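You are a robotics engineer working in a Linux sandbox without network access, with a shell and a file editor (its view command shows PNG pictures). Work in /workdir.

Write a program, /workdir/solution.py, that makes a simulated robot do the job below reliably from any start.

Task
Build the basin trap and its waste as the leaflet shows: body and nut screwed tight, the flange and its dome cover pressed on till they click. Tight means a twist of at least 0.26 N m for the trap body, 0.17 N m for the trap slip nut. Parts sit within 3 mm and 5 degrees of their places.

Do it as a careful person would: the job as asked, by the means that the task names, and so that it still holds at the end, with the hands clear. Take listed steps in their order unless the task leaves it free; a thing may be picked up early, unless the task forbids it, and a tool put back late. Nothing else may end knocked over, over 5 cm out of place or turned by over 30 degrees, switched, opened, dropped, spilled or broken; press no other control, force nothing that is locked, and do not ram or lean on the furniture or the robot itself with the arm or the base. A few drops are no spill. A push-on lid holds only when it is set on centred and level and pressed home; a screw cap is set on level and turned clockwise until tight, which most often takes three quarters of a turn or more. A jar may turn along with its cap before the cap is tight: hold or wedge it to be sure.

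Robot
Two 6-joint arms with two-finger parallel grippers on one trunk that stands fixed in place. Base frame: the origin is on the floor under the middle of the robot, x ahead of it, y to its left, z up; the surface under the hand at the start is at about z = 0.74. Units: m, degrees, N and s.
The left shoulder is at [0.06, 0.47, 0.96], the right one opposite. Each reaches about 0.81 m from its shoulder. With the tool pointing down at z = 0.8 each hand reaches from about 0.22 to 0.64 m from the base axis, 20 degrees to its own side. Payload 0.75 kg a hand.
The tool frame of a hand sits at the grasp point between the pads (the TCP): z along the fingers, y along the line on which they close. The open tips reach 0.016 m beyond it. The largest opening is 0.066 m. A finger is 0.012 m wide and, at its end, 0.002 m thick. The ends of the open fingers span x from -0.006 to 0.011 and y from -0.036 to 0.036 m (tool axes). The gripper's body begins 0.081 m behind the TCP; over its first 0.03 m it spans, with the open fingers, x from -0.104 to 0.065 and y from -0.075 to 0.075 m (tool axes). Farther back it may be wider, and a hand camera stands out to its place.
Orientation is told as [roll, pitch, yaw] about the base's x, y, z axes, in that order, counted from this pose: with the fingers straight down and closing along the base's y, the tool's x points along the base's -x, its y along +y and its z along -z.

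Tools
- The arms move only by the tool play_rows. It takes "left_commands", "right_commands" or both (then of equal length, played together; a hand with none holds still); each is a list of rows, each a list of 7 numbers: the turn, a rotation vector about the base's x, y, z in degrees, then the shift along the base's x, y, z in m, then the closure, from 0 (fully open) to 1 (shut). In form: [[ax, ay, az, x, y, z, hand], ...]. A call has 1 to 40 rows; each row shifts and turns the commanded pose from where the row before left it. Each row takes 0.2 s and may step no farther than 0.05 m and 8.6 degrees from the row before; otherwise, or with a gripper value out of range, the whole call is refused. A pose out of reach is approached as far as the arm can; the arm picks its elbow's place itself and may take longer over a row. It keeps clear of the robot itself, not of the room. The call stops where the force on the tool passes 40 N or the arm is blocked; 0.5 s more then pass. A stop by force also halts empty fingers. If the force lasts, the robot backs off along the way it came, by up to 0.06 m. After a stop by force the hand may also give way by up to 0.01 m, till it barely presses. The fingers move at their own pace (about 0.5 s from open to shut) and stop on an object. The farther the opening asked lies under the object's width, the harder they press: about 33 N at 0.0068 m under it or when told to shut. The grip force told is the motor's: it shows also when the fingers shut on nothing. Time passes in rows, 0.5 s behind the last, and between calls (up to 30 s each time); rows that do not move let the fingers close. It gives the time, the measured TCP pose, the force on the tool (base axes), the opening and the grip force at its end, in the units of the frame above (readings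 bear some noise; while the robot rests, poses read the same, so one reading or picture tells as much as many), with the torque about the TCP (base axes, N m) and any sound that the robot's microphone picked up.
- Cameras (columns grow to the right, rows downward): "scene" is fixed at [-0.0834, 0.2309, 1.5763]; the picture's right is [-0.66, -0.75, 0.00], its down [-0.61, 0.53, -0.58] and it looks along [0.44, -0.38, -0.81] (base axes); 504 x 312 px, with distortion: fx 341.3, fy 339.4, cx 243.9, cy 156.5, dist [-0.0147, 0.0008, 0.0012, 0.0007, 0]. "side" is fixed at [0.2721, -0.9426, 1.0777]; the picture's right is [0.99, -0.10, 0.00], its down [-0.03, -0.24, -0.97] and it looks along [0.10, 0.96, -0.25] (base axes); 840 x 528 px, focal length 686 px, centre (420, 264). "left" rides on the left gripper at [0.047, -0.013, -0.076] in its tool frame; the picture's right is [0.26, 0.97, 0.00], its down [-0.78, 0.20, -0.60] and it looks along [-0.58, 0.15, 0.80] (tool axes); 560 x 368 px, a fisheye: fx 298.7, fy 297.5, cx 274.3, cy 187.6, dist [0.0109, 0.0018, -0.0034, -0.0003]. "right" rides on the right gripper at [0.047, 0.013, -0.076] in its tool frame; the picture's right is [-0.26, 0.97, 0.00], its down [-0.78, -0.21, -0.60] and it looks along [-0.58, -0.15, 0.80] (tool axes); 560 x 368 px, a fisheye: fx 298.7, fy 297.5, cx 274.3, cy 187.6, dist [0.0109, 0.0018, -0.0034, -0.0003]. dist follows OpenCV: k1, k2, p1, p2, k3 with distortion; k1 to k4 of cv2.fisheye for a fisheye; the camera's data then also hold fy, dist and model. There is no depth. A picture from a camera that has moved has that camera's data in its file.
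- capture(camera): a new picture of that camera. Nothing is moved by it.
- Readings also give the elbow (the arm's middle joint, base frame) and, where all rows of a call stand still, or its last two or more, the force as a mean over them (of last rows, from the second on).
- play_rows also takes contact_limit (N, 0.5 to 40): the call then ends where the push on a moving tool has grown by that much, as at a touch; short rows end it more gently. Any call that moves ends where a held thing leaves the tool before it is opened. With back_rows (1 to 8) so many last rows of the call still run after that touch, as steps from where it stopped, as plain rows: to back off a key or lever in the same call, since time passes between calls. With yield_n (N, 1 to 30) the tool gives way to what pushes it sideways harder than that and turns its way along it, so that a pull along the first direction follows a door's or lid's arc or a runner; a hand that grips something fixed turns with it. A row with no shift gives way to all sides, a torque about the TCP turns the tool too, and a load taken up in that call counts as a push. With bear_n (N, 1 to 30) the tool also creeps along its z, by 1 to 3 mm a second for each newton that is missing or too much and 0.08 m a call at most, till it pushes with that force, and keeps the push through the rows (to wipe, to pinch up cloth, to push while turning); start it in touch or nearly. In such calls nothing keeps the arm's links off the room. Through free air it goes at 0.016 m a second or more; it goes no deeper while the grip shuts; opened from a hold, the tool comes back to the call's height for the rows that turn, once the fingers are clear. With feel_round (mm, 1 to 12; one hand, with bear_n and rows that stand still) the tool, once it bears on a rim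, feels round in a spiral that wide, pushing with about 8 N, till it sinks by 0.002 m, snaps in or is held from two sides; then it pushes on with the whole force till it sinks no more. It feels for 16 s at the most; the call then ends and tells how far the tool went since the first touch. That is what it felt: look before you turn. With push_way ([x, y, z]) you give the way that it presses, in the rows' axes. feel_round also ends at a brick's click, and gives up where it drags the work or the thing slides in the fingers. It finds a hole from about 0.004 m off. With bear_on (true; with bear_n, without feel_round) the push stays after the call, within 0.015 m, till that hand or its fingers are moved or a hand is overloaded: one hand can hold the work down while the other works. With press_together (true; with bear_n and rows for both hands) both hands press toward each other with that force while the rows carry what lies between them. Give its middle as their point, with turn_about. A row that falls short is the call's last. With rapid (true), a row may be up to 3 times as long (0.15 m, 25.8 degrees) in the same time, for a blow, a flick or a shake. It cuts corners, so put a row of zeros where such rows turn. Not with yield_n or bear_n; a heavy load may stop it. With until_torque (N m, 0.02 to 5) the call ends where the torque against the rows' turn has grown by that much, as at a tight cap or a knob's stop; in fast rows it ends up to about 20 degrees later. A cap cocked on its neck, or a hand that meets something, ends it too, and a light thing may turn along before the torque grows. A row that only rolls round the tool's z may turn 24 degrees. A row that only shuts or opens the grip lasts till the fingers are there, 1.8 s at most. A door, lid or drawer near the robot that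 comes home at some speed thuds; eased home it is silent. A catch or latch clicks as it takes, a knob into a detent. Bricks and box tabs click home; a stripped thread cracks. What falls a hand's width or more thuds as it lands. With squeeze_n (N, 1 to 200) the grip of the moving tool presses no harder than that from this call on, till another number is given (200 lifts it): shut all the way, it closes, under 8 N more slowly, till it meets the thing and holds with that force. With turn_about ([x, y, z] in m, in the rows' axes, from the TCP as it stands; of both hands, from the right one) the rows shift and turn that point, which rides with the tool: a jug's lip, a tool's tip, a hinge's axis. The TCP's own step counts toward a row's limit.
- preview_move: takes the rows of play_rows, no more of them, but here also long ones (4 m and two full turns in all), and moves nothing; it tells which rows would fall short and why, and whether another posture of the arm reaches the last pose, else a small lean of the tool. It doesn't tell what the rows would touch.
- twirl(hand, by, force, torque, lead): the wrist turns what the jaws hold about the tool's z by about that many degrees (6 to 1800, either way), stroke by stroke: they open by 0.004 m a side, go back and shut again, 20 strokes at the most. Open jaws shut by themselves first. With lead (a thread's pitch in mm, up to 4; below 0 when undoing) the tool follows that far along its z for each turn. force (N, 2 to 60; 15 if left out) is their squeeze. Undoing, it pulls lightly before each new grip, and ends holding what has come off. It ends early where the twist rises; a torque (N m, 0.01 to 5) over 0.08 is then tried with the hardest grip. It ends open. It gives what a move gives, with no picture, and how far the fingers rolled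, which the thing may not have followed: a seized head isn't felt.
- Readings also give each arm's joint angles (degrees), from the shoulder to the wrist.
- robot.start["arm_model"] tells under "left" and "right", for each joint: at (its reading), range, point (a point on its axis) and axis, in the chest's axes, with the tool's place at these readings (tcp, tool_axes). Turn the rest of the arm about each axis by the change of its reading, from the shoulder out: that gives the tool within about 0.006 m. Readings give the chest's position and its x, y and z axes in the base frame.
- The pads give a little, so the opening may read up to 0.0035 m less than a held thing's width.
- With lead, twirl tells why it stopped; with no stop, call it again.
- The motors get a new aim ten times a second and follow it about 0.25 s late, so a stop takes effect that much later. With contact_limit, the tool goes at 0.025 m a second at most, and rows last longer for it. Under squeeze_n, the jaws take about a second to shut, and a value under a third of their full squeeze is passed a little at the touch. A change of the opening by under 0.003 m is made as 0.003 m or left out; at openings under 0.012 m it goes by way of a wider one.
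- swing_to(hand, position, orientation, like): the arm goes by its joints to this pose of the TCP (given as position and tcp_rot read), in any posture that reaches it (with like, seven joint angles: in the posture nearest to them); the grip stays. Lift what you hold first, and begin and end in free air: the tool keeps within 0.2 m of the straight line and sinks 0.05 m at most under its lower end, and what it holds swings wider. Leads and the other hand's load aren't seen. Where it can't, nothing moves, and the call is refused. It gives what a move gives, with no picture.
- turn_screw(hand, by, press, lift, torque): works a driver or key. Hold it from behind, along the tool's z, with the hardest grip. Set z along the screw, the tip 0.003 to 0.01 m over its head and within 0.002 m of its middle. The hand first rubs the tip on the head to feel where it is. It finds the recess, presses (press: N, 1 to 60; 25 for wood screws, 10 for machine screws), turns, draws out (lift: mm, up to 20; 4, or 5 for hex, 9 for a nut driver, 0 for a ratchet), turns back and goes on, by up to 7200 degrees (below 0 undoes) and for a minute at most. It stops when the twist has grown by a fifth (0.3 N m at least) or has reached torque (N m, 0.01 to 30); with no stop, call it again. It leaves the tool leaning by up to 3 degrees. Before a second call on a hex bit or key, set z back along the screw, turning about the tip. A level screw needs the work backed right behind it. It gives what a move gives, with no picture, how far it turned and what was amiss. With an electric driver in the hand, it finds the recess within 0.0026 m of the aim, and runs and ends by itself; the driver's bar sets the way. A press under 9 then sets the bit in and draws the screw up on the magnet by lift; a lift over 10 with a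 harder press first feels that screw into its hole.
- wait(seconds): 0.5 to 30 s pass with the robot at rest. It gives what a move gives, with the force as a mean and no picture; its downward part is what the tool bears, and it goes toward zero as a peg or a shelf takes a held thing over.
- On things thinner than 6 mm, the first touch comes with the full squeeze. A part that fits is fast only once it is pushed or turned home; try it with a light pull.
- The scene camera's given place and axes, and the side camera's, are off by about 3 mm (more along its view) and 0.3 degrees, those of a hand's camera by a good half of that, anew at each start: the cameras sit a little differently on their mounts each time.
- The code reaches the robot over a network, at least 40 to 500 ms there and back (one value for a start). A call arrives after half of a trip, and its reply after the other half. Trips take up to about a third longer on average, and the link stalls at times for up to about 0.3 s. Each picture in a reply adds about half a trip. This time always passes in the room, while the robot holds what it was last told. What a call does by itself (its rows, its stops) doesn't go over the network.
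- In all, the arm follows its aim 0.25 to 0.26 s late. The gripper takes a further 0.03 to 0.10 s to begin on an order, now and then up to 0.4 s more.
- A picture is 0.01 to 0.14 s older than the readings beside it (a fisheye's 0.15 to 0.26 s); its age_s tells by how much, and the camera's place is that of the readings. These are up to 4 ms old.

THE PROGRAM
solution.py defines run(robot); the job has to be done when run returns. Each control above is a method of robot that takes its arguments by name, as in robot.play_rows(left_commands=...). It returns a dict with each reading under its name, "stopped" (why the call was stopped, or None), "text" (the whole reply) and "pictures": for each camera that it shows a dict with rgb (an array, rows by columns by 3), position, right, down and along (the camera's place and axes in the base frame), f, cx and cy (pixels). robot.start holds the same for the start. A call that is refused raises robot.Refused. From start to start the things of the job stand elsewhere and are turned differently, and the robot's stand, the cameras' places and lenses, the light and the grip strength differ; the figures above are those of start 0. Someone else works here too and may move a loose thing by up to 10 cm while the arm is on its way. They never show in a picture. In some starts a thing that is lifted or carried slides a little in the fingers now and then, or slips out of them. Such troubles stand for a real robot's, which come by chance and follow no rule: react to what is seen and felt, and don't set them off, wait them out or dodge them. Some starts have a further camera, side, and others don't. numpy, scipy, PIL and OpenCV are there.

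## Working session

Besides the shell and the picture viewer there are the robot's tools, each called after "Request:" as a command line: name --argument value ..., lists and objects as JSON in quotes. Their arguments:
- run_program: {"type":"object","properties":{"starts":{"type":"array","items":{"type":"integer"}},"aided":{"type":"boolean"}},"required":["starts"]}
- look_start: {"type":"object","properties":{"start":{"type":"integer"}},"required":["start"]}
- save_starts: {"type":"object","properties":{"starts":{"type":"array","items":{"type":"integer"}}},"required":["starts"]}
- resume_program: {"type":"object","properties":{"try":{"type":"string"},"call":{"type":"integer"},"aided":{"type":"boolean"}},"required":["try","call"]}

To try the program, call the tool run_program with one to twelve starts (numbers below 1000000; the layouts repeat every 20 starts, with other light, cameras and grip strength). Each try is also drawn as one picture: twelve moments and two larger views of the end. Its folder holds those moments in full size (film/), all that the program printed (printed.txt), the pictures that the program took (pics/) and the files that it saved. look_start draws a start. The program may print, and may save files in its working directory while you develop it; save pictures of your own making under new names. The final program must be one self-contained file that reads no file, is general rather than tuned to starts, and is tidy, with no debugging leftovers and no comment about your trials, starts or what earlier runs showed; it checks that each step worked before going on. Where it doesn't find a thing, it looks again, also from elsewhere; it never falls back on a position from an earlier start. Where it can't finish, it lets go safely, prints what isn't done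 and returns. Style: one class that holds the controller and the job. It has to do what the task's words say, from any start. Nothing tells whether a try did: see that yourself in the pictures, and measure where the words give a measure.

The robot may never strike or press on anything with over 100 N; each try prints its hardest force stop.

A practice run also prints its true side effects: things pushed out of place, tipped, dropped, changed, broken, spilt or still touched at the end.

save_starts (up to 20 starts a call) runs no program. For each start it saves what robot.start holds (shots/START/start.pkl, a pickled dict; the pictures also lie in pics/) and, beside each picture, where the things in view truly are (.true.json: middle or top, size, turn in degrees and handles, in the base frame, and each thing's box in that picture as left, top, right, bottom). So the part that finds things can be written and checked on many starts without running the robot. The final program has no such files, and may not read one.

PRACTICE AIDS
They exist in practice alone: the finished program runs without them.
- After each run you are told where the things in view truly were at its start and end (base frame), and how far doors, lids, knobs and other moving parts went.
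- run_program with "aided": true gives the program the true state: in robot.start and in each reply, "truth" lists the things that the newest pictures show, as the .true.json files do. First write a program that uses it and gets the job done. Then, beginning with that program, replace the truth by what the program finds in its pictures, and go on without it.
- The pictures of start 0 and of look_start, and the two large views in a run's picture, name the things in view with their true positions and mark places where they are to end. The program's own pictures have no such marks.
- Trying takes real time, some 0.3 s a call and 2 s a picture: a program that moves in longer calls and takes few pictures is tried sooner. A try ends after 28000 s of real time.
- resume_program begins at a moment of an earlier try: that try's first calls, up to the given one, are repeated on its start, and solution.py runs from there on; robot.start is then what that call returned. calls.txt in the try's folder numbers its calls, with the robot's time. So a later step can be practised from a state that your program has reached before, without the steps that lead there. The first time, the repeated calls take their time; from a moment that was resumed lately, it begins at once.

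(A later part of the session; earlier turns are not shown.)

```bash
cd /workdir; python3 - <<'E'
import json,pickle,cv2,numpy as np
for s in range(20):
    d=pickle.load(open(f'shots/{s}/start.pkl','rb'))
    T={}
    for c in d['pictures']:
        for t in json.load(open(f'shots/{s}/pics/000_{c}.true.json'))['things']: T[t['name']]=t
    print('==',s,list(d['pictures']),{c:p['rgb'].shape[:2] for c,p in d['pictures'].items()}, d['left_position'],d['right_position'], d['pictures']['scene']['position'], d['chest position'])
    for n,t in T.items(): print('   ',n,t['centre'],t['size'],t['yaw'],t['foot_top_z'])
E
python3 -c "import cv2,scipy,numpy;print(cv2.__version__,scipy.__version__,numpy.__version__)"; python3 -c "import matplotlib"; python3 -c "import numba"; python3 -c "import mujoco"
```

```text
== 0 ['scene', 'right', 'left', 'side'] {'scene': (312, 504), 'right': (368, 560), 'left': (368, 560), 'side': (528, 840)} [0.3524, 0.0342, 1.0065] [0.3347, -0.2509, 1.1037] [-0.0834  0.2309  1.5763] [-0.0, -0.0, 0.9601]
    trap bowl [0.298, -0.126, 0.773] [0.056, 0.056, 0.05] -74.0 [0.748, 0.798]
    large trap seal [0.319, 0.054, 0.757] [0.057, 0.057, 0.004] -91.0 [0.755, 0.759]
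    trap inlet pipe [0.5, -0.082, 0.8] [0.032, 0.032, 0.105] 155.0 [0.748, 0.853]
    trap cone washer [0.386, 0.153, 0.758] [0.041, 0.041, 0.007] -91.0 [0.755, 0.762]
    trap slip ring [0.306, 0.155, 0.756] [0.041, 0.041, 0.003] -91.0 [0.755, 0.758]
    hair catcher basket [0.533, 0.115, 0.767] [0.026, 0.026, 0.038] -171.0 [0.748, 0.786]
    trap body [0.484, -0.222, 0.789] [0.084, 0.058, 0.082] -91.0 [0.748, 0.83]
    trap slip nut [0.294, -0.03, 0.76] [0.051, 0.051, 0.024] -161.0 [0.748, 0.772]
    basin waste flange [0.452, -0.327, 0.771] [0.059, 0.059, 0.046] -118.0 [0.748, 0.794]
    waste dome cover [0.359, -0.381, 0.747] [0.052, 0.052, 0.015] -157.0 [0.74, 0.755]
    teal work board [0.392, -0.072, 0.753] [0.53, 0.32, 0.026] -91.0 [0.74, 0.766]
    basin trap leaflet [0.686, -0.196, 0.873] [0.42, 0.193, 0.265] -87.0 [0.74, 1.005]
== 1 ['scene', 'right', 'left', 'side'] {'scene': (312, 504), 'right': (368, 560), 'left': (368, 560), 'side': (528, 840)} [0.336, 0.1139, 1.0067] [0.3894, -0.1522, 0.9728] [ 0.8533 -0.2703  1.5584] [-0.0001, -0.0, 0.96]
    trap bowl [0.326, 0.047, 0.773] [0.056, 0.056, 0.05] -19.0 [0.748, 0.798]
    large trap seal [0.369, 0.145, 0.757] [0.057, 0.057, 0.004] -90.0 [0.755, 0.759]
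    trap inlet pipe [0.567, 0.005, 0.8] [0.032, 0.032, 0.105] -14.0 [0.748, 0.853]
    trap cone washer [0.434, 0.235, 0.758] [0.041, 0.041, 0.007] -90.0 [0.755, 0.762]
    trap slip ring [0.354, 0.235, 0.756] [0.041, 0.041, 0.003] -90.0 [0.755, 0.758]
    hair catcher basket [0.501, 0.216, 0.767] [0.026, 0.026, 0.038] 50.0 [0.748, 0.786]
    trap body [0.491, -0.09, 0.776] [0.084, 0.058, 0.082] -16.0 [0.742, 0.809]
    trap slip nut [0.348, -0.146, 0.76] [0.051, 0.051, 0.024] 142.0 [0.748, 0.772]
    basin waste flange [0.477, -0.297, 0.764] [0.059, 0.059, 0.046] -13.0 [0.718, 0.809]
    waste dome cover [0.333, -0.278, 0.752] [0.052, 0.052, 0.015] -24.0 [0.738, 0.765]
    teal work board [0.444, 0.01, 0.753] [0.53, 0.32, 0.026] -90.0 [0.74, 0.766]
    basin trap leaflet [0.735, 0.043, 0.873] [0.42, 0.193, 0.265] -86.0 [0.74, 1.005]
== 2 ['scene', 'right', 'left', 'side'] {'scene': (312, 504), 'right': (368, 560), 'left': (368, 560), 'side': (528, 840)} [0.3189, 0.1539, 1.0439] [0.2743, -0.0947, 1.0795] [ 0.303  -0.7105  1.4912] [-0.0, 0.0001, 0.96]
    trap bowl [0.387, -0.065, 0.773] [0.056, 0.056, 0.05] 29.0 [0.748, 0.798]
    large trap seal [0.294, 0.142, 0.757] [0.057, 0.057, 0.004] -88.0 [0.755, 0.759]
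    trap inlet pipe [0.499, 0.223, 0.8] [0.032, 0.032, 0.105] 30.0 [0.748, 0.853]
    trap cone washer [0.356, 0.234, 0.758] [0.041, 0.041, 0.007] -88.0 [0.755, 0.762]
    trap slip ring [0.276, 0.231, 0.756] [0.041, 0.041, 0.003] -88.0 [0.755, 0.758]
    hair catcher basket [0.494, 0.125, 0.767] [0.026, 0.026, 0.038] 174.0 [0.748, 0.786]
    trap body [0.502, -0.055, 0.774] [0.084, 0.058, 0.082] 43.0 [0.738, 0.809]
    trap slip nut [0.382, -0.15, 0.76] [0.051, 0.051, 0.024] -57.0 [0.748, 0.772]
    basin waste flange [0.352, -0.343, 0.763] [0.059, 0.059, 0.046] 147.0 [0.74, 0.786]
    waste dome cover [0.402, -0.235, 0.755] [0.052, 0.052, 0.015] -107.0 [0.748, 0.763]
    teal work board [0.374, 0.009, 0.753] [0.53, 0.32, 0.026] -88.0 [0.74, 0.766]
== 3 ['scene', 'right', 'left', 'side'] {'scene': (312, 504), 'right': (368, 560), 'left': (368, 560), 'side': (528, 840)} [0.3212, 0.1492, 1.0276] [0.3452, -0.0757, 0.9727] [ 0.848  -0.1783  1.5894] [-0.0001, -0.0, 0.9601]
    trap bowl [0.341, 0.045, 0.773] [0.056, 0.056, 0.05] -42.0 [0.748, 0.798]
    large trap seal [0.369, 0.146, 0.757] [0.057, 0.057, 0.004] -90.0 [0.755, 0.759]
    trap inlet pipe [0.591, 0.234, 0.8] [0.032, 0.032, 0.105] -78.0 [0.748, 0.853]
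    trap cone washer [0.434, 0.235, 0.758] [0.041, 0.041, 0.007] -90.0 [0.755, 0.762]
    trap slip ring [0.354, 0.235, 0.756] [0.041, 0.041, 0.003] -90.0 [0.755, 0.758]
    hair catcher basket [0.541, 0.073, 0.767] [0.026, 0.026, 0.038] -92.0 [0.748, 0.786]
    trap body [0.498, -0.111, 0.776] [0.084, 0.058, 0.082] -23.0 [0.741, 0.811]
    trap slip nut [0.316, -0.092, 0.76] [0.051, 0.051, 0.024] -13.0 [0.748, 0.772]
    basin waste flange [0.395, -0.176, 0.771] [0.059, 0.059, 0.046] 36.0 [0.748, 0.794]
    waste dome cover [0.369, -0.266, 0.753] [0.052, 0.052, 0.015] -75.0 [0.739, 0.768]
    teal work board [0.444, 0.01, 0.753] [0.53, 0.32, 0.026] -90.0 [0.74, 0.766]
    basin trap leaflet [0.719, -0.032, 0.873] [0.42, 0.193, 0.265] -90.0 [0.74, 1.005]
== 4 ['scene', 'right', 'left', 'side'] {'scene': (312, 504), 'right': (368, 560), 'left': (368, 560), 'side': (528, 840)} [0.3642, 0.2066, 1.0513] [0.342, -0.0916, 1.0058] [0.0111 0.9988 1.551 ] [0.0002, 0.0001, 0.96]
    trap bowl [0.435, -0.005, 0.773] [0.056, 0.056, 0.05] 169.0 [0.748, 0.798]
    large trap seal [0.375, 0.194, 0.757] [0.057, 0.057, 0.004] -91.0 [0.755, 0.759]
    trap inlet pipe [0.526, 0.186, 0.8] [0.032, 0.032, 0.105] -90.0 [0.748, 0.853]
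    trap cone washer [0.441, 0.294, 0.758] [0.041, 0.041, 0.007] -91.0 [0.755, 0.762]
    trap slip ring [0.361, 0.295, 0.756] [0.041, 0.041, 0.003] -91.0 [0.755, 0.758]
    hair catcher basket [0.586, 0.221, 0.767] [0.026, 0.026, 0.038] 56.0 [0.748, 0.786]
    trap body [0.542, -0.08, 0.789] [0.084, 0.058, 0.082] -91.0 [0.748, 0.83]
    trap slip nut [0.358, 0.027, 0.76] [0.051, 0.051, 0.024] -11.0 [0.748, 0.772]
    basin waste flange [0.459, -0.237, 0.764] [0.059, 0.059, 0.046] -168.0 [0.718, 0.809]
    waste dome cover [0.349, -0.185, 0.755] [0.052, 0.052, 0.015] 176.0 [0.748, 0.763]
    teal work board [0.448, 0.069, 0.753] [0.53, 0.32, 0.026] -91.0 [0.74, 0.766]
== 5 ['scene', 'right', 'left', 'side'] {'scene': (312, 504), 'right': (368, 560), 'left': (368, 560), 'side': (528, 840)} [0.3618, 0.2102, 1.0549] [0.3488, -0.0603, 0.9987] [ 0.7259 -0.2677  1.6038] [0.0001, -0.0001, 0.96]
    trap bowl [0.337, 0.112, 0.773] [0.056, 0.056, 0.05] -30.0 [0.748, 0.798]
    large trap seal [0.32, 0.211, 0.757] [0.057, 0.057, 0.004] -91.0 [0.755, 0.759]
    trap inlet pipe [0.542, 0.125, 0.8] [0.032, 0.032, 0.105] 81.0 [0.748, 0.853]
    trap cone washer [0.387, 0.311, 0.758] [0.041, 0.041, 0.007] -91.0 [0.755, 0.762]
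    trap slip ring [0.307, 0.312, 0.756] [0.041, 0.041, 0.003] -91.0 [0.755, 0.758]
    hair catcher basket [0.458, 0.16, 0.767] [0.026, 0.026, 0.038] 24.0 [0.748, 0.786]
    trap body [0.485, -0.064, 0.789] [0.084, 0.058, 0.082] -91.0 [0.748, 0.83]
    trap slip nut [0.388, -0.008, 0.76] [0.051, 0.051, 0.024] 89.0 [0.748, 0.772]
    basin waste flange [0.417, -0.221, 0.764] [0.059, 0.059, 0.046] 44.0 [0.724, 0.804]
    waste dome cover [0.405, -0.111, 0.755] [0.052, 0.052, 0.015] 176.0 [0.748, 0.763]
    teal work board [0.393, 0.086, 0.753] [0.53, 0.32, 0.026] -91.0 [0.74, 0.766]
    basin trap leaflet [0.694, 0.024, 0.873] [0.42, 0.193, 0.265] -90.0 [0.74, 1.005]
== 6 ['scene', 'right', 'left', 'side'] {'scene': (312, 504), 'right': (368, 560), 'left': (368, 560), 'side': (528, 840)} [0.2659, 0.1159, 1.0738] [0.3263, -0.1376, 1.004] [ 0.8197 -0.3218  1.5949] [0.0, -0.0, 0.9599]
    trap bowl [0.378, -0.153, 0.773] [0.056, 0.056, 0.05] 179.0 [0.748, 0.798]
    large trap seal [0.397, 0.094, 0.757] [0.057, 0.057, 0.004] -88.0 [0.755, 0.759]
    trap inlet pipe [0.558, 0.22, 0.8] [0.032, 0.032, 0.105] -107.0 [0.748, 0.853]
    trap cone washer [0.459, 0.185, 0.758] [0.041, 0.041, 0.007] -88.0 [0.755, 0.762]
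    trap slip ring [0.379, 0.183, 0.756] [0.041, 0.041, 0.003] -88.0 [0.755, 0.758]
    hair catcher basket [0.619, 0.158, 0.767] [0.026, 0.026, 0.038] 38.0 [0.748, 0.786]
    trap body [0.55, -0.101, 0.774] [0.084, 0.058, 0.082] 39.0 [0.738, 0.809]
    trap slip nut [0.354, -0.074, 0.76] [0.051, 0.051, 0.024] -60.0 [0.748, 0.772]
    basin waste flange [0.507, -0.211, 0.771] [0.059, 0.059, 0.046] 133.0 [0.748, 0.794]
    waste dome cover [0.403, -0.284, 0.755] [0.052, 0.052, 0.015] -173.0 [0.748, 0.763]
    teal work board [0.476, -0.039, 0.753] [0.53, 0.32, 0.026] -88.0 [0.74, 0.766]
== 7 ['scene', 'right', 'left', 'side'] {'scene': (312, 504), 'right': (368, 560), 'left': (368, 560), 'side': (528, 840)} [0.2641, 0.1205, 1.0733] [0.3311, -0.1255, 1.0405] [ 0.1813 -0.6984  1.3577] [-0.0001, -0.0, 0.96]
    trap bowl [0.29, 0.069, 0.773] [0.056, 0.056, 0.05] 32.0 [0.748, 0.798]
    large trap seal [0.319, 0.184, 0.757] [0.057, 0.057, 0.004] -90.0 [0.755, 0.759]
    trap inlet pipe [0.506, 0.128, 0.8] [0.032, 0.032, 0.105] -111.0 [0.748, 0.853]
    trap cone washer [0.384, 0.285, 0.758] [0.041, 0.041, 0.007] -90.0 [0.755, 0.762]
    trap slip ring [0.304, 0.285, 0.756] [0.041, 0.041, 0.003] -90.0 [0.755, 0.758]
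    hair catcher basket [0.54, 0.249, 0.767] [0.026, 0.026, 0.038] 57.0 [0.748, 0.786]
    trap body [0.489, -0.088, 0.789] [0.084, 0.058, 0.082] -90.0 [0.748, 0.83]
    trap slip nut [0.347, -0.02, 0.76] [0.051, 0.051, 0.024] -12.0 [0.748, 0.772]
    basin waste flange [0.286, -0.255, 0.763] [0.059, 0.059, 0.046] 76.0 [0.74, 0.786]
    waste dome cover [0.345, -0.127, 0.755] [0.052, 0.052, 0.015] 77.0 [0.748, 0.763]
    teal work board [0.394, 0.06, 0.753] [0.53, 0.32, 0.026] -90.0 [0.74, 0.766]
    basin trap leaflet [0.688, -0.001, 0.873] [0.42, 0.193, 0.265] -85.0 [0.74, 1.005]
== 8 ['scene', 'right', 'left', 'side'] {'scene': (312, 504), 'right': (368, 560), 'left': (368, 560), 'side': (528, 840)} [0.3304, 0.1283, 1.0305] [0.3228, -0.146, 1.0429] [0.6049 0.4714 1.56  ] [-0.0001, -0.0, 0.96]
    trap bowl [0.311, 0.003, 0.773] [0.056, 0.056, 0.05] 151.0 [0.748, 0.798]
    large trap seal [0.319, 0.096, 0.757] [0.057, 0.057, 0.004] -90.0 [0.755, 0.759]
    trap inlet pipe [0.474, 0.271, 0.792] [0.032, 0.032, 0.105] 159.0 [0.74, 0.845]
    trap cone washer [0.384, 0.185, 0.758] [0.041, 0.041, 0.007] -90.0 [0.755, 0.762]
    trap slip ring [0.304, 0.185, 0.756] [0.041, 0.041, 0.003] -90.0 [0.755, 0.758]
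    hair catcher basket [0.529, 0.242, 0.762] [0.026, 0.026, 0.038] -37.0 [0.737, 0.787]
    trap body [0.497, -0.045, 0.775] [0.084, 0.058, 0.082] -50.0 [0.74, 0.809]
    trap slip nut [0.251, -0.13, 0.76] [0.051, 0.051, 0.024] -180.0 [0.748, 0.772]
    basin waste flange [0.467, -0.304, 0.771] [0.059, 0.059, 0.046] 171.0 [0.748, 0.794]
    waste dome cover [0.329, -0.292, 0.755] [0.052, 0.052, 0.015] 175.0 [0.748, 0.763]
    teal work board [0.394, -0.04, 0.753] [0.53, 0.32, 0.026] -90.0 [0.74, 0.766]
    basin trap leaflet [0.709, 0.017, 0.873] [0.42, 0.193, 0.265] -88.0 [0.74, 1.005]
== 9 ['scene', 'right', 'left', 'side'] {'scene': (312, 504), 'right': (368, 560), 'left': (368, 560), 'side': (528, 840)} [0.3249, 0.142, 1.0051] [0.357, -0.2183, 1.0472] [0.8815 0.7479 1.8161] [-0.0001, 0.0002, 0.9601]
    trap bowl [0.414, -0.083, 0.773] [0.056, 0.056, 0.05] 151.0 [0.748, 0.798]
    large trap seal [0.347, 0.092, 0.757] [0.057, 0.057, 0.004] -87.0 [0.755, 0.759]
    trap inlet pipe [0.63, 0.261, 0.755] [0.032, 0.032, 0.105] 114.0 [0.736, 0.775]
    trap cone washer [0.406, 0.191, 0.758] [0.041, 0.041, 0.007] -87.0 [0.755, 0.762]
    trap slip ring [0.327, 0.186, 0.756] [0.041, 0.041, 0.003] -87.0 [0.755, 0.758]
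    hair catcher basket [0.54, 0.047, 0.767] [0.026, 0.026, 0.038] -60.0 [0.748, 0.786]
    trap body [0.502, -0.187, 0.776] [0.084, 0.058, 0.082] 15.0 [0.741, 0.811]
    trap slip nut [0.308, -0.268, 0.76] [0.051, 0.051, 0.024] -61.0 [0.748, 0.772]
    basin waste flange [0.56, -0.271, 0.771] [0.059, 0.059, 0.046] 14.0 [0.748, 0.794]
    waste dome cover [0.439, -0.302, 0.755] [0.052, 0.052, 0.015] -2.0 [0.739, 0.77]
    teal work board [0.429, -0.033, 0.753] [0.53, 0.32, 0.026] -87.0 [0.74, 0.766]
== 10 ['scene', 'right', 'left', 'side'] {'scene': (312, 504), 'right': (368, 560), 'left': (368, 560), 'side': (528, 840)} [0.3081, 0.1759, 1.0654] [0.2797, -0.075, 1.0506] [-0.189   0.4969  1.3381] [0.0, 0.0001, 0.96]
    trap bowl [0.301, -0.035, 0.773] [0.056, 0.056, 0.05] -128.0 [0.748, 0.798]
    large trap seal [0.319, 0.095, 0.757] [0.057, 0.057, 0.004] -90.0 [0.755, 0.759]
    trap inlet pipe [0.476, 0.275, 0.792] [0.032, 0.032, 0.105] 108.0 [0.74, 0.845]
    trap cone washer [0.384, 0.185, 0.758] [0.041, 0.041, 0.007] -90.0 [0.755, 0.762]
    trap slip ring [0.304, 0.185, 0.756] [0.041, 0.041, 0.003] -90.0 [0.755, 0.758]
    hair catcher basket [0.456, 0.108, 0.767] [0.026, 0.026, 0.038] 2.0 [0.748, 0.786]
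    trap body [0.495, 0.01, 0.774] [0.084, 0.058, 0.082] -138.0 [0.738, 0.809]
    trap slip nut [0.319, -0.133, 0.76] [0.051, 0.051, 0.024] -26.0 [0.748, 0.772]
    basin waste flange [0.439, -0.213, 0.771] [0.059, 0.059, 0.046] 153.0 [0.748, 0.794]
    waste dome cover [0.332, -0.357, 0.747] [0.052, 0.052, 0.015] 117.0 [0.74, 0.755]
    teal work board [0.394, -0.04, 0.753] [0.53, 0.32, 0.026] -90.0 [0.74, 0.766]
== 11 ['scene', 'right', 'left', 'side'] {'scene': (312, 504), 'right': (368, 560), 'left': (368, 560), 'side': (528, 840)} [0.3266, 0.1356, 1.0465] [0.3972, -0.1294, 0.9721] [0.0621 1.0005 1.5738] [0.0001, 0.0001, 0.9601]
    trap bowl [0.323, 0.027, 0.773] [0.056, 0.056, 0.05] 65.0 [0.748, 0.798]
    large trap seal [0.369, 0.145, 0.757] [0.057, 0.057, 0.004] -90.0 [0.755, 0.759]
    trap inlet pipe [0.513, 0.114, 0.8] [0.032, 0.032, 0.105] 15.0 [0.748, 0.853]
    trap cone washer [0.434, 0.235, 0.758] [0.041, 0.041, 0.007] -90.0 [0.755, 0.762]
    trap slip ring [0.354, 0.235, 0.756] [0.041, 0.041, 0.003] -90.0 [0.755, 0.758]
    hair catcher basket [0.568, 0.309, 0.759] [0.026, 0.026, 0.038] -89.0 [0.74, 0.778]
    trap body [0.539, -0.019, 0.774] [0.084, 0.058, 0.082] -121.0 [0.738, 0.809]
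    trap slip nut [0.414, 0.048, 0.76] [0.051, 0.051, 0.024] 36.0 [0.748, 0.772]
    basin waste flange [0.351, -0.214, 0.771] [0.059, 0.059, 0.046] 70.0 [0.748, 0.794]
    waste dome cover [0.463, -0.298, 0.747] [0.052, 0.052, 0.015] -80.0 [0.74, 0.755]
    teal work board [0.444, 0.01, 0.753] [0.53, 0.32, 0.026] -90.0 [0.74, 0.766]
    basin trap leaflet [0.733, -0.097, 0.873] [0.42, 0.193, 0.265] -91.0 [0.74, 1.005]
== 12 ['scene', 'right', 'left', 'side'] {'scene': (312, 504), 'right': (368, 560), 'left': (368, 560), 'side': (528, 840)} [0.343, 0.0891, 1.0027] [0.3071, -0.1766, 1.0905] [0.746  0.1814 1.574 ] [0.0001, -0.0, 0.9599]
    trap bowl [0.33, -0.096, 0.773] [0.056, 0.056, 0.05] -105.0 [0.748, 0.798]
    large trap seal [0.319, -0.005, 0.757] [0.057, 0.057, 0.004] -90.0 [0.755, 0.759]
    trap inlet pipe [0.445, 0.173, 0.792] [0.032, 0.032, 0.105] -24.0 [0.74, 0.845]
    trap cone washer [0.384, 0.085, 0.758] [0.041, 0.041, 0.007] -90.0 [0.755, 0.762]
    trap slip ring [0.304, 0.085, 0.756] [0.041, 0.041, 0.003] -90.0 [0.755, 0.758]
    hair catcher basket [0.45, 0.062, 0.767] [0.026, 0.026, 0.038] 89.0 [0.748, 0.786]
    trap body [0.501, -0.077, 0.774] [0.084, 0.058, 0.082] -123.0 [0.738, 0.809]
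    trap slip nut [0.29, -0.191, 0.76] [0.051, 0.051, 0.024] 142.0 [0.748, 0.772]
    basin waste flange [0.29, -0.454, 0.763] [0.059, 0.059, 0.046] -67.0 [0.74, 0.786]
    waste dome cover [0.492, -0.423, 0.752] [0.052, 0.052, 0.015] 85.0 [0.74, 0.765]
    teal work board [0.394, -0.14, 0.753] [0.53, 0.32, 0.026] -90.0 [0.74, 0.766]
== 13 ['scene', 'right', 'left', 'side'] {'scene': (312, 504), 'right': (368, 560), 'left': (368, 560), 'side': (528, 840)} [0.279, 0.0809, 1.0579] [0.3242, -0.1421, 1.0211] [ 0.7346 -0.414   1.5896] [-0.0001, 0.0001, 0.96]
    trap bowl [0.453, -0.082, 0.773] [0.056, 0.056, 0.05] -129.0 [0.748, 0.798]
    large trap seal [0.369, 0.184, 0.757] [0.057, 0.057, 0.004] -90.0 [0.755, 0.759]
    trap inlet pipe [0.543, 0.1, 0.8] [0.032, 0.032, 0.105] -42.0 [0.748, 0.853]
    trap cone washer [0.434, 0.285, 0.758] [0.041, 0.041, 0.007] -90.0 [0.755, 0.762]
    trap slip ring [0.354, 0.285, 0.756] [0.041, 0.041, 0.003] -90.0 [0.755, 0.758]
    hair catcher basket [0.548, 0.373, 0.759] [0.026, 0.026, 0.038] 128.0 [0.74, 0.778]
    trap body [0.539, -0.088, 0.789] [0.084, 0.058, 0.082] -90.0 [0.748, 0.83]
    trap slip nut [0.353, 0.109, 0.76] [0.051, 0.051, 0.024] 78.0 [0.748, 0.772]
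    basin waste flange [0.364, -0.26, 0.763] [0.059, 0.059, 0.046] -115.0 [0.74, 0.786]
    waste dome cover [0.343, -0.143, 0.755] [0.052, 0.052, 0.015] -143.0 [0.748, 0.763]
    teal work board [0.444, 0.06, 0.753] [0.53, 0.32, 0.026] -90.0 [0.74, 0.766]
== 14 ['scene', 'right', 'left', 'side'] {'scene': (312, 504), 'right': (368, 560), 'left': (368, 560), 'side': (528, 840)} [0.3377, 0.1061, 1.0103] [0.3595, -0.2138, 1.0158] [0.0881 0.9071 1.5295] [0.0001, -0.0001, 0.96]
    trap bowl [0.506, -0.176, 0.773] [0.056, 0.056, 0.05] -70.0 [0.748, 0.798]
    large trap seal [0.419, 0.084, 0.757] [0.057, 0.057, 0.004] -90.0 [0.755, 0.759]
    trap inlet pipe [0.628, 0.187, 0.8] [0.032, 0.032, 0.105] -62.0 [0.748, 0.853]
    trap cone washer [0.484, 0.185, 0.758] [0.041, 0.041, 0.007] -90.0 [0.755, 0.762]
    trap slip ring [0.404, 0.185, 0.756] [0.041, 0.041, 0.003] -90.0 [0.755, 0.758]
    hair catcher basket [0.562, 0.062, 0.767] [0.026, 0.026, 0.038] 27.0 [0.748, 0.786]
    trap body [0.589, -0.188, 0.789] [0.084, 0.058, 0.082] -90.0 [0.748, 0.83]
    trap slip nut [0.419, -0.095, 0.76] [0.051, 0.051, 0.024] 121.0 [0.748, 0.772]
    basin waste flange [0.555, -0.338, 0.763] [0.059, 0.059, 0.046] -164.0 [0.74, 0.786]
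    waste dome cover [0.375, -0.317, 0.753] [0.052, 0.052, 0.015] 146.0 [0.738, 0.769]
    teal work board [0.494, -0.04, 0.753] [0.53, 0.32, 0.026] -90.0 [0.74, 0.766]
== 15 ['scene', 'right', 'left', 'side'] {'scene': (312, 504), 'right': (368, 560), 'left': (368, 560), 'side': (528, 840)} [0.3473, 0.0716, 1.0144] [0.3758, -0.2425, 1.0329] [-0.0481 -1.0227  1.562 ] [-0.0, 0.0001, 0.9598]
    trap bowl [0.314, -0.099, 0.773] [0.056, 0.056, 0.05] -38.0 [0.748, 0.798]
    large trap seal [0.369, 0.046, 0.757] [0.057, 0.057, 0.004] -90.0 [0.755, 0.759]
    trap inlet pipe [0.566, -0.146, 0.8] [0.032, 0.032, 0.105] -22.0 [0.748, 0.853]
    trap cone washer [0.434, 0.135, 0.758] [0.041, 0.041, 0.007] -90.0 [0.755, 0.762]
    trap slip ring [0.354, 0.135, 0.756] [0.041, 0.041, 0.003] -90.0 [0.755, 0.758]
    hair catcher basket [0.501, 0.234, 0.759] [0.026, 0.026, 0.038] -43.0 [0.74, 0.778]
    trap body [0.532, -0.036, 0.774] [0.084, 0.058, 0.082] 133.0 [0.738, 0.809]
    trap slip nut [0.337, -0.205, 0.76] [0.051, 0.051, 0.024] 69.0 [0.748, 0.772]
    basin waste flange [0.399, -0.376, 0.767] [0.059, 0.059, 0.046] -25.0 [0.736, 0.798]
    waste dome cover [0.312, -0.286, 0.755] [0.052, 0.052, 0.015] -175.0 [0.748, 0.763]
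    teal work board [0.444, -0.09, 0.753] [0.53, 0.32, 0.026] -90.0 [0.74, 0.766]
== 16 ['scene', 'right', 'left', 'side'] {'scene': (312, 504), 'right': (368, 560), 'left': (368, 560), 'side': (528, 840)} [0.3283, 0.1338, 0.9975] [0.3428, -0.0878, 0.973] [0.121  0.9738 1.5579] [0.0001, -0.0001, 0.96]
    trap bowl [0.415, 0.041, 0.773] [0.056, 0.056, 0.05] -122.0 [0.748, 0.798]
    large trap seal [0.399, 0.183, 0.757] [0.057, 0.057, 0.004] -90.0 [0.755, 0.759]
    trap inlet pipe [0.554, 0.14, 0.8] [0.032, 0.032, 0.105] -84.0 [0.748, 0.853]
    trap cone washer [0.464, 0.284, 0.758] [0.041, 0.041, 0.007] -90.0 [0.755, 0.762]
    trap slip ring [0.384, 0.284, 0.756] [0.041, 0.041, 0.003] -90.0 [0.755, 0.758]
    hair catcher basket [0.604, 0.013, 0.767] [0.026, 0.026, 0.038] 180.0 [0.748, 0.786]
    trap body [0.567, -0.09, 0.789] [0.084, 0.058, 0.082] -90.0 [0.748, 0.83]
    trap slip nut [0.384, -0.044, 0.76] [0.051, 0.051, 0.024] 74.0 [0.748, 0.772]
    basin waste flange [0.596, -0.201, 0.771] [0.059, 0.059, 0.046] -11.0 [0.748, 0.794]
    waste dome cover [0.492, -0.299, 0.747] [0.052, 0.052, 0.015] -169.0 [0.74, 0.755]
    teal work board [0.473, 0.059, 0.753] [0.53, 0.32, 0.026] -90.0 [0.74, 0.766]
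== 17 ['scene', 'right', 'left', 'side'] {'scene': (312, 504), 'right': (368, 560), 'left': (368, 560), 'side': (528, 840)} [0.3637, 0.2068, 1.0102] [0.2722, -0.1016, 1.0864] [0.0556 0.7067 1.8832] [0.0, -0.0, 0.9599]
    trap bowl [0.313, -0.017, 0.773] [0.056, 0.056, 0.05] 70.0 [0.748, 0.798]
    large trap seal [0.369, 0.145, 0.757] [0.057, 0.057, 0.004] -90.0 [0.755, 0.759]
    trap inlet pipe [0.57, 0.336, 0.792] [0.032, 0.032, 0.105] -9.0 [0.74, 0.845]
    trap cone washer [0.434, 0.235, 0.758] [0.041, 0.041, 0.007] -90.0 [0.755, 0.762]
    trap slip ring [0.354, 0.235, 0.756] [0.041, 0.041, 0.003] -90.0 [0.755, 0.758]
    hair catcher basket [0.542, 0.272, 0.767] [0.026, 0.026, 0.038] -45.0 [0.748, 0.786]
    trap body [0.562, 0.028, 0.774] [0.084, 0.058, 0.082] -24.0 [0.738, 0.809]
    trap slip nut [0.381, -0.101, 0.76] [0.051, 0.051, 0.024] -54.0 [0.748, 0.772]
    basin waste flange [0.443, -0.245, 0.771] [0.059, 0.059, 0.046] 47.0 [0.748, 0.794]
    waste dome cover [0.332, -0.299, 0.747] [0.052, 0.052, 0.015] 168.0 [0.74, 0.755]
    teal work board [0.444, 0.01, 0.753] [0.53, 0.32, 0.026] -90.0 [0.74, 0.766]
== 18 ['scene', 'right', 'left', 'side'] {'scene': (312, 504), 'right': (368, 560), 'left': (368, 560), 'side': (528, 840)} [0.3244, 0.1432, 1.0353] [0.344, -0.0816, 1.0112] [-0.4311 -0.7758  2.1112] [0.0001, 0.0001, 0.9599]
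    trap bowl [0.324, 0.071, 0.773] [0.056, 0.056, 0.05] -172.0 [0.748, 0.798]
    large trap seal [0.319, 0.185, 0.757] [0.057, 0.057, 0.004] -90.0 [0.755, 0.759]
    trap inlet pipe [0.528, -0.033, 0.8] [0.032, 0.032, 0.105] -80.0 [0.748, 0.853]
    trap cone washer [0.384, 0.285, 0.758] [0.041, 0.041, 0.007] -90.0 [0.755, 0.762]
    trap slip ring [0.304, 0.285, 0.756] [0.041, 0.041, 0.003] -90.0 [0.755, 0.758]
    hair catcher basket [0.551, 0.399, 0.759] [0.026, 0.026, 0.038] -90.0 [0.74, 0.778]
    trap body [0.502, 0.061, 0.774] [0.084, 0.058, 0.082] 32.0 [0.738, 0.809]
    trap slip nut [0.285, -0.09, 0.76] [0.051, 0.051, 0.024] -15.0 [0.748, 0.772]
    basin waste flange [0.522, -0.188, 0.771] [0.059, 0.059, 0.046] -158.0 [0.748, 0.794]
    waste dome cover [0.432, -0.239, 0.747] [0.052, 0.052, 0.015] 111.0 [0.74, 0.755]
    teal work board [0.394, 0.06, 0.753] [0.53, 0.32, 0.026] -90.0 [0.74, 0.766]
    basin trap leaflet [0.699, -0.052, 0.873] [0.42, 0.193, 0.265] -96.0 [0.74, 1.005]
== 19 ['scene', 'right', 'left', 'side'] {'scene': (312, 504), 'right': (368, 560), 'left': (368, 560), 'side': (528, 840)} [0.4129, 0.3919, 1.091] [0.3535, 0.0042, 0.9705] [ 0.2819 -0.584   1.4072] [0.0, -0.0002, 0.9601]
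    trap bowl [0.318, 0.135, 0.773] [0.056, 0.056, 0.05] -134.0 [0.748, 0.798]
    large trap seal [0.366, 0.252, 0.757] [0.057, 0.057, 0.004] -88.0 [0.755, 0.759]
    trap inlet pipe [0.495, 0.276, 0.8] [0.032, 0.032, 0.105] 127.0 [0.748, 0.853]
    trap cone washer [0.428, 0.343, 0.758] [0.041, 0.041, 0.007] -88.0 [0.755, 0.762]
    trap slip ring [0.348, 0.341, 0.756] [0.041, 0.041, 0.003] -88.0 [0.755, 0.758]
    hair catcher basket [0.579, 0.366, 0.767] [0.026, 0.026, 0.038] 95.0 [0.748, 0.786]
    trap body [0.57, 0.144, 0.774] [0.084, 0.058, 0.082] 73.0 [0.738, 0.809]
    trap slip nut [0.359, 0.039, 0.76] [0.051, 0.051, 0.024] -172.0 [0.748, 0.772]
    basin waste flange [0.446, -0.136, 0.771] [0.059, 0.059, 0.046] 117.0 [0.748, 0.794]
    waste dome cover [0.33, -0.126, 0.755] [0.052, 0.052, 0.015] -45.0 [0.748, 0.763]
    teal work board [0.445, 0.119, 0.753] [0.53, 0.32, 0.026] -88.0 [0.74, 0.766]
    basin trap leaflet [0.742, 0.105, 0.873] [0.42, 0.193, 0.265] -87.0 [0.74, 1.005]
4.12.0 1.16.1 2.3.5Traceback (most recent call last):
  File "<string>", line 1, in <module>
    import matplotlib
ModuleNotFoundError: No module named 'matplotlib'
Traceback (most recent call last):
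  File "<string>", line 1, in <module>
    import numba
ModuleNotFoundError: No module named 'numba'
```

```bash
cd /workdir; mkdir -p v; python3 - <<'E'
import pickle,cv2,numpy as np
ims=[]
for s in range(20):
    d=pickle.load(open(f'shots/{s}/start.pkl','rb'))
    ims.append(cv2.resize(d['pictures']['scene']['rgb'][...,::-1],(504,312)))
for k in range(2):
    r=ims[k*12:(k+1)*12]
    while len(r)<12: r.append(np.zeros_like(ims[0]))
    cv2.imwrite(f'v/scenes{k}.png',np.vstack([np.hstack(r[i*3:i*3+3]) for i in range(4)]))
d=pickle.load(open(f'shots/0/start.pkl','rb'))
im=d['pictures']['side']['rgb'][...,::-1]
cv2.imwrite('v/side0.png',cv2.resize(im[130:500,300:840],None,fx=3,fy=3,interpolation=cv2.INTER_CUBIC))
E
```

```text
(no output)
```

View /workdir/v/scenes0.png

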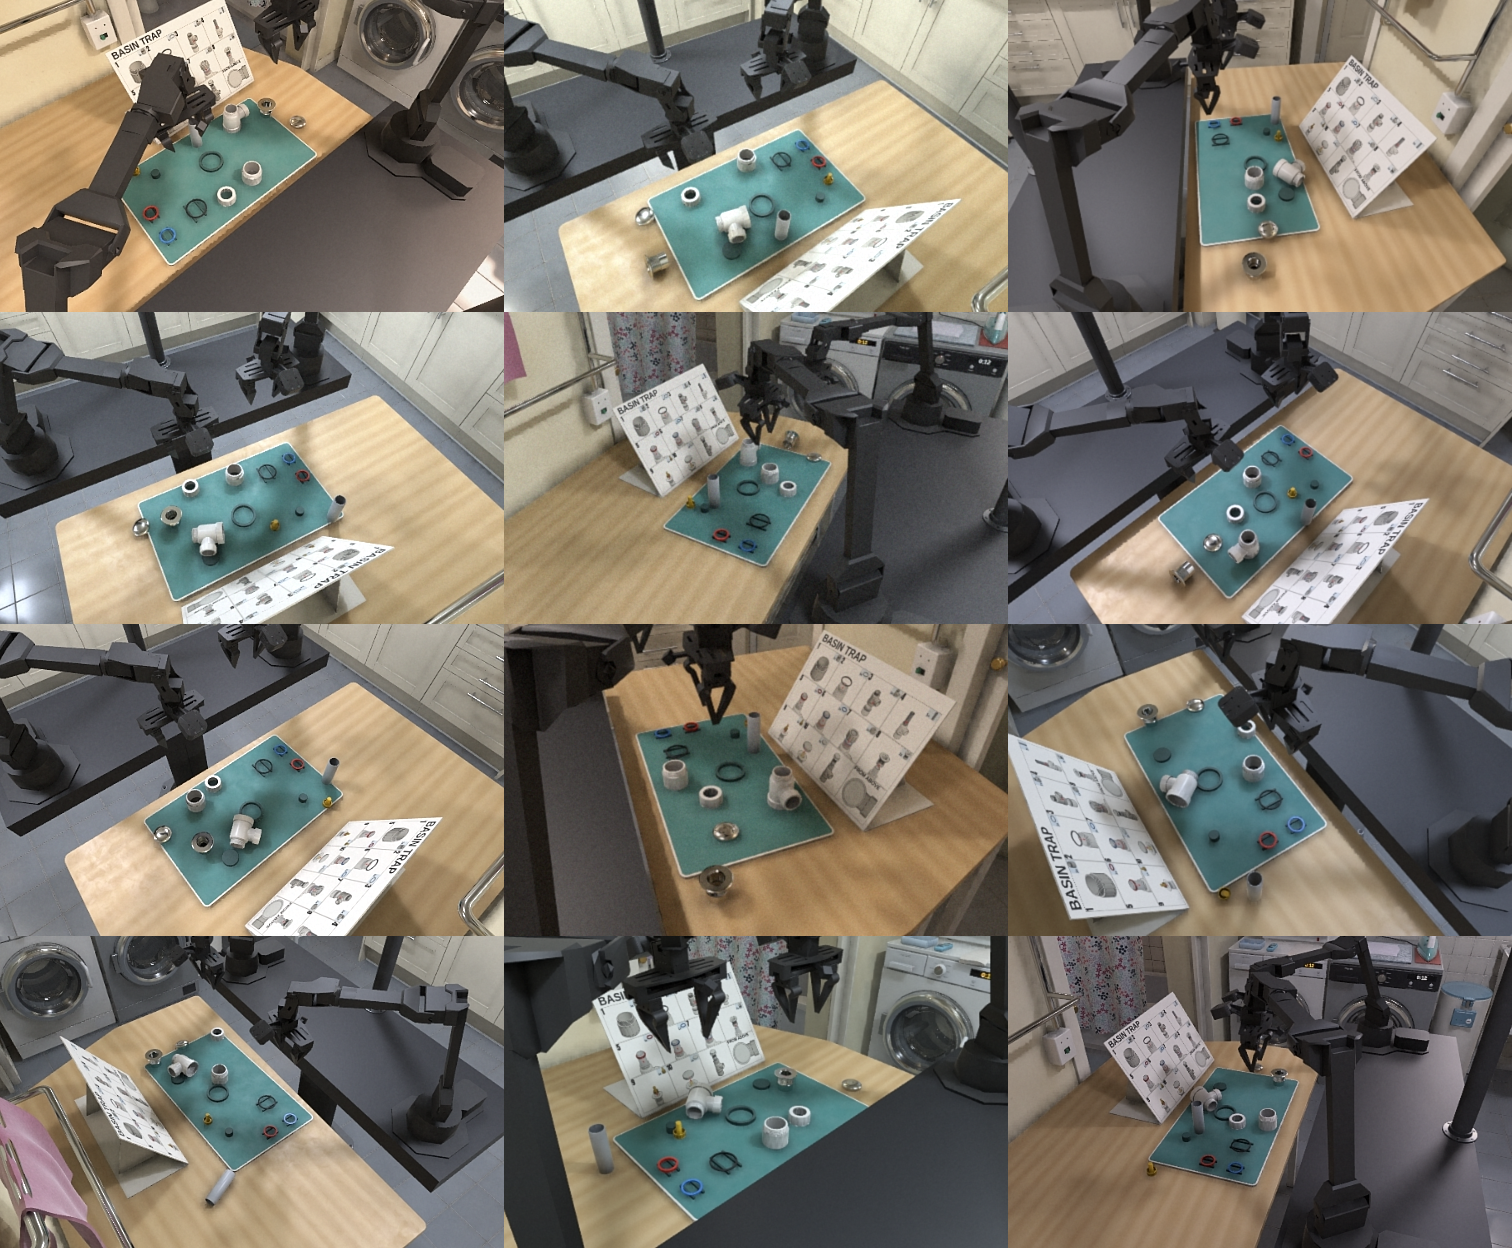

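View /workdir/v/side0.png

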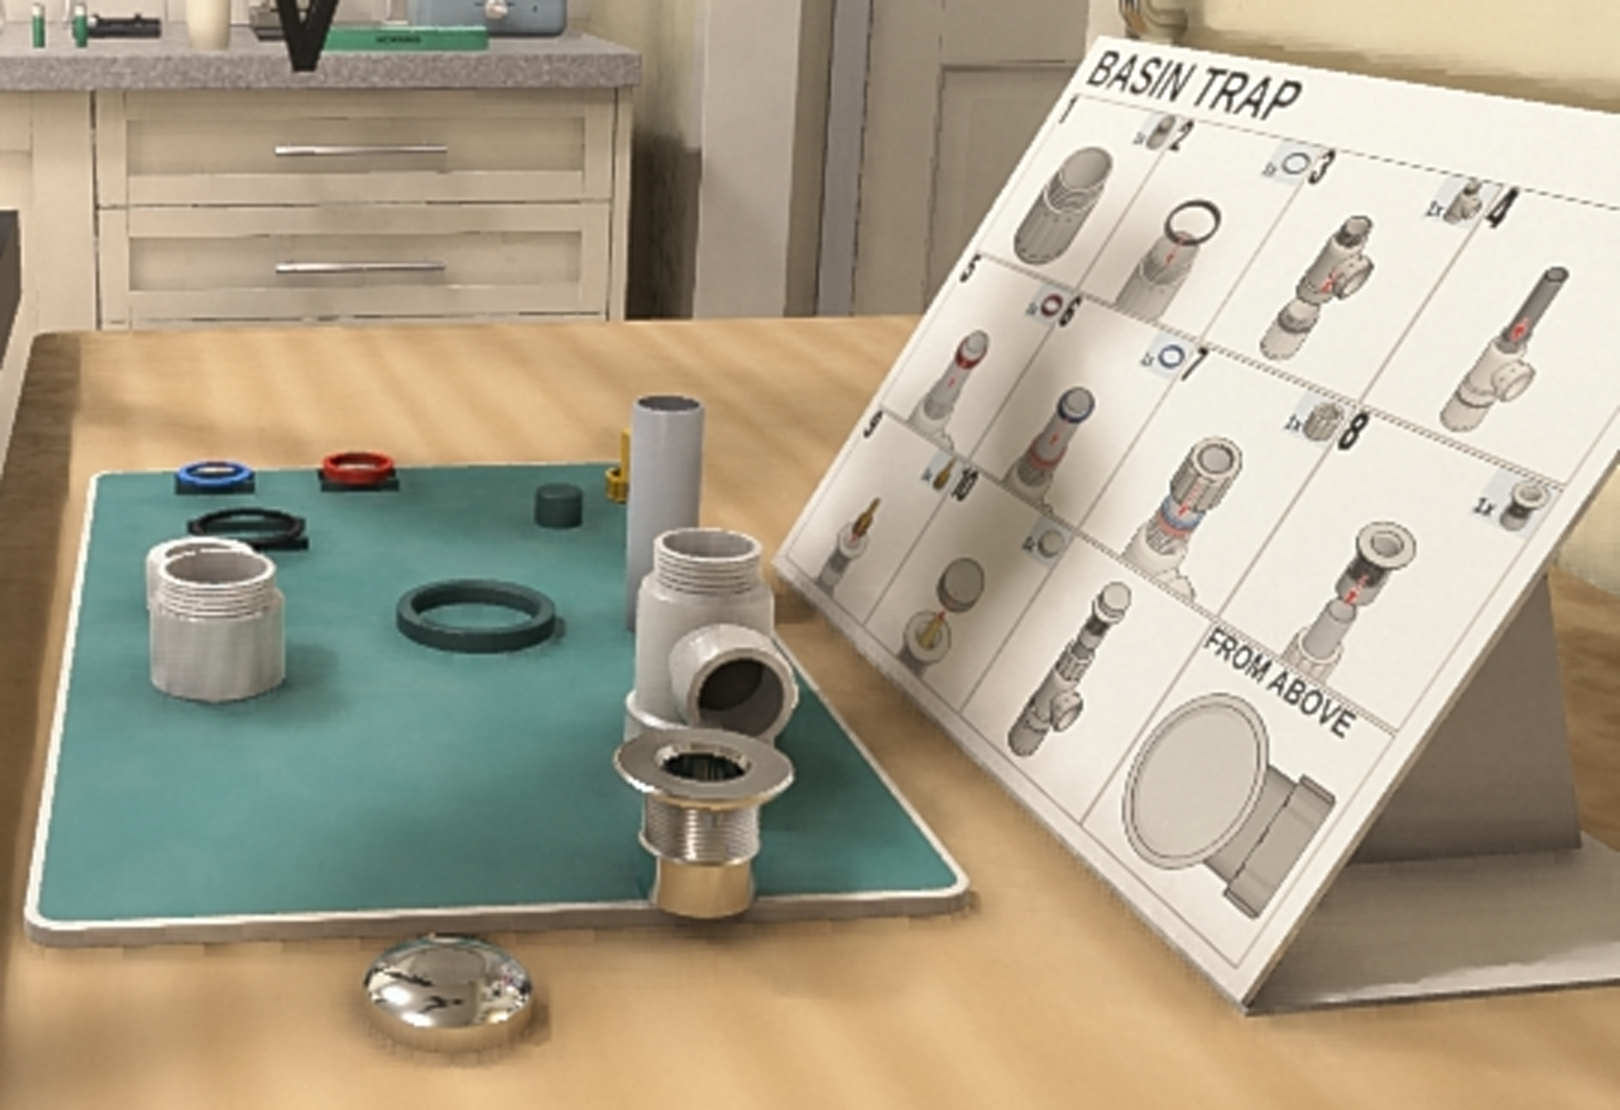

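```bash
cd /workdir; python3 - <<'E'
import pickle,cv2,numpy as np,json
ims=[]
for s in range(20):
    d=pickle.load(open(f'shots/{s}/start.pkl','rb'))
    print(s,d['pictures']['side']['position'],d['pictures']['side']['along'],d['pictures']['side']['f'], d['pictures']['scene']['f'], d['pictures']['left']['f'],d['pictures']['right']['f'])
    ims.append(d['pictures']['side']['rgb'][...,::-1])
for k in range(4):
    r=ims[k*6:(k+1)*6]
    while len(r)<6: r.append(np.zeros_like(ims[0]))
    cv2.imwrite(f'v/sides{k}.png',np.vstack([np.hstack(r[i*2:i*2+2]) for i in range(3)]))
for s in range(20):
    T={}
    for c in ['scene','side','left','right']:
        for t in json.load(open(f'shots/{s}/pics/000_{c}.true.json'))['things']: T[t['name']]=t
    print(s,[(n,t['tilt'],[k for k in t if k not in ('name','centre','size','yaw','tilt','foot_top_z','box')]) for n,t in T.items() if t['tilt']!=0 or len(t)>7])
E
```

```text
0 [ 0.2721 -0.9426  1.0777] [ 0.1012  0.964  -0.246 ] 685.5 341.3 298.7 298.7
1 [0.1341 0.7356 1.1314] [ 0.3001 -0.9021 -0.31  ] 689.0 336.4 298.7 298.7
2 [0.0813 0.6743 1.2806] [ 0.286  -0.7886 -0.5443] 725.3 323.5 298.7 298.7
3 [ 0.0365 -0.7412  1.208 ] [ 0.3807  0.8372 -0.3926] 703.5 323.1 298.7 298.7
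4 [ 0.1853 -0.7893  1.1212] [ 0.2563  0.9231 -0.2867] 725.3 422.2 298.7 298.7
5 [ 0.1038 -0.7416  1.134 ] [ 0.3931  0.8737 -0.2866] 725.3 324.7 298.7 298.7
6 [ 0.2278 -0.7717  1.2345] [ 0.2319  0.8655 -0.444 ] 647.5 316.8 298.7 298.7
7 [0.6332 0.7698 1.0596] [-0.4203 -0.88   -0.2213] 685.8 421.0 298.7 298.7
8 [ 0.0045 -1.079   1.3778] [ 0.2697  0.8649 -0.4233] 725.3 375.3 298.7 298.7
9 [-0.161   1.0719  1.2987] [ 0.4851 -0.806  -0.3391] 725.3 422.2 298.7 298.7
10 [ 1.0000e-03 -7.7820e-01  1.2239e+00] [ 0.3679  0.8081 -0.46  ] 677.5 422.2 298.7 298.7
11 [ 0.0892 -0.7644  1.2757] [ 0.3187  0.8045 -0.5011] 725.3 422.2 298.7 298.7
12 [-0.0359 -1.1668  1.4158] [ 0.3064  0.824  -0.4767] 725.3 366.2 298.7 298.7
13 [0.0291 0.7963 1.211 ] [ 0.51   -0.7785 -0.3658] 725.3 363.6 298.7 298.7
14 [ 0.241  -0.8729  1.2   ] [ 0.2098  0.8989 -0.3847] 706.9 422.2 298.7 298.7
15 [0.2968 0.7542 1.0799] [ 0.0995 -0.9643 -0.2455] 698.1 422.2 298.7 298.7
16 [ 0.2129 -0.8333  1.0532] [ 0.2403  0.9425 -0.2323] 725.3 422.2 298.7 298.7
17 [0.0564 0.8    1.121 ] [ 0.5097 -0.8192 -0.263 ] 725.3 422.2 298.7 298.7
18 [-0.2904 -0.4893  1.2308] [ 0.68    0.6314 -0.3727] 725.3 422.2 298.7 298.7
19 [0.1528 0.9073 1.0883] [ 0.2655 -0.9348 -0.2361] 725.3 374.6 298.7 298.7
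0 []
1 [('trap body', 94, []), ('basin waste flange', 78, []), ('waste dome cover', 10, [])]
2 [('trap body', 94, [])]
3 [('trap body', 94, []), ('waste dome cover', 14, [])]
4 [('basin waste flange', 78, [])]
5 [('basin waste flange', 78, [])]
6 [('trap body', 94, [])]
7 []
8 [('hair catcher basket', 22, []), ('trap body', 91, [])]
9 [('trap inlet pipe', 90, []), ('trap body', 94, []), ('waste dome cover', 17, [])]
10 [('trap body', 94, [])]
11 [('trap body', 94, [])]
12 [('trap body', 94, []), ('waste dome cover', 11, [])]
13 []
14 [('waste dome cover', 13, [])]
15 [('trap body', 94, []), ('basin waste flange', 13, [])]
16 []
17 [('trap body', 94, [])]
18 [('trap body', 94, [])]
19 [('trap body', 94, [])]
```

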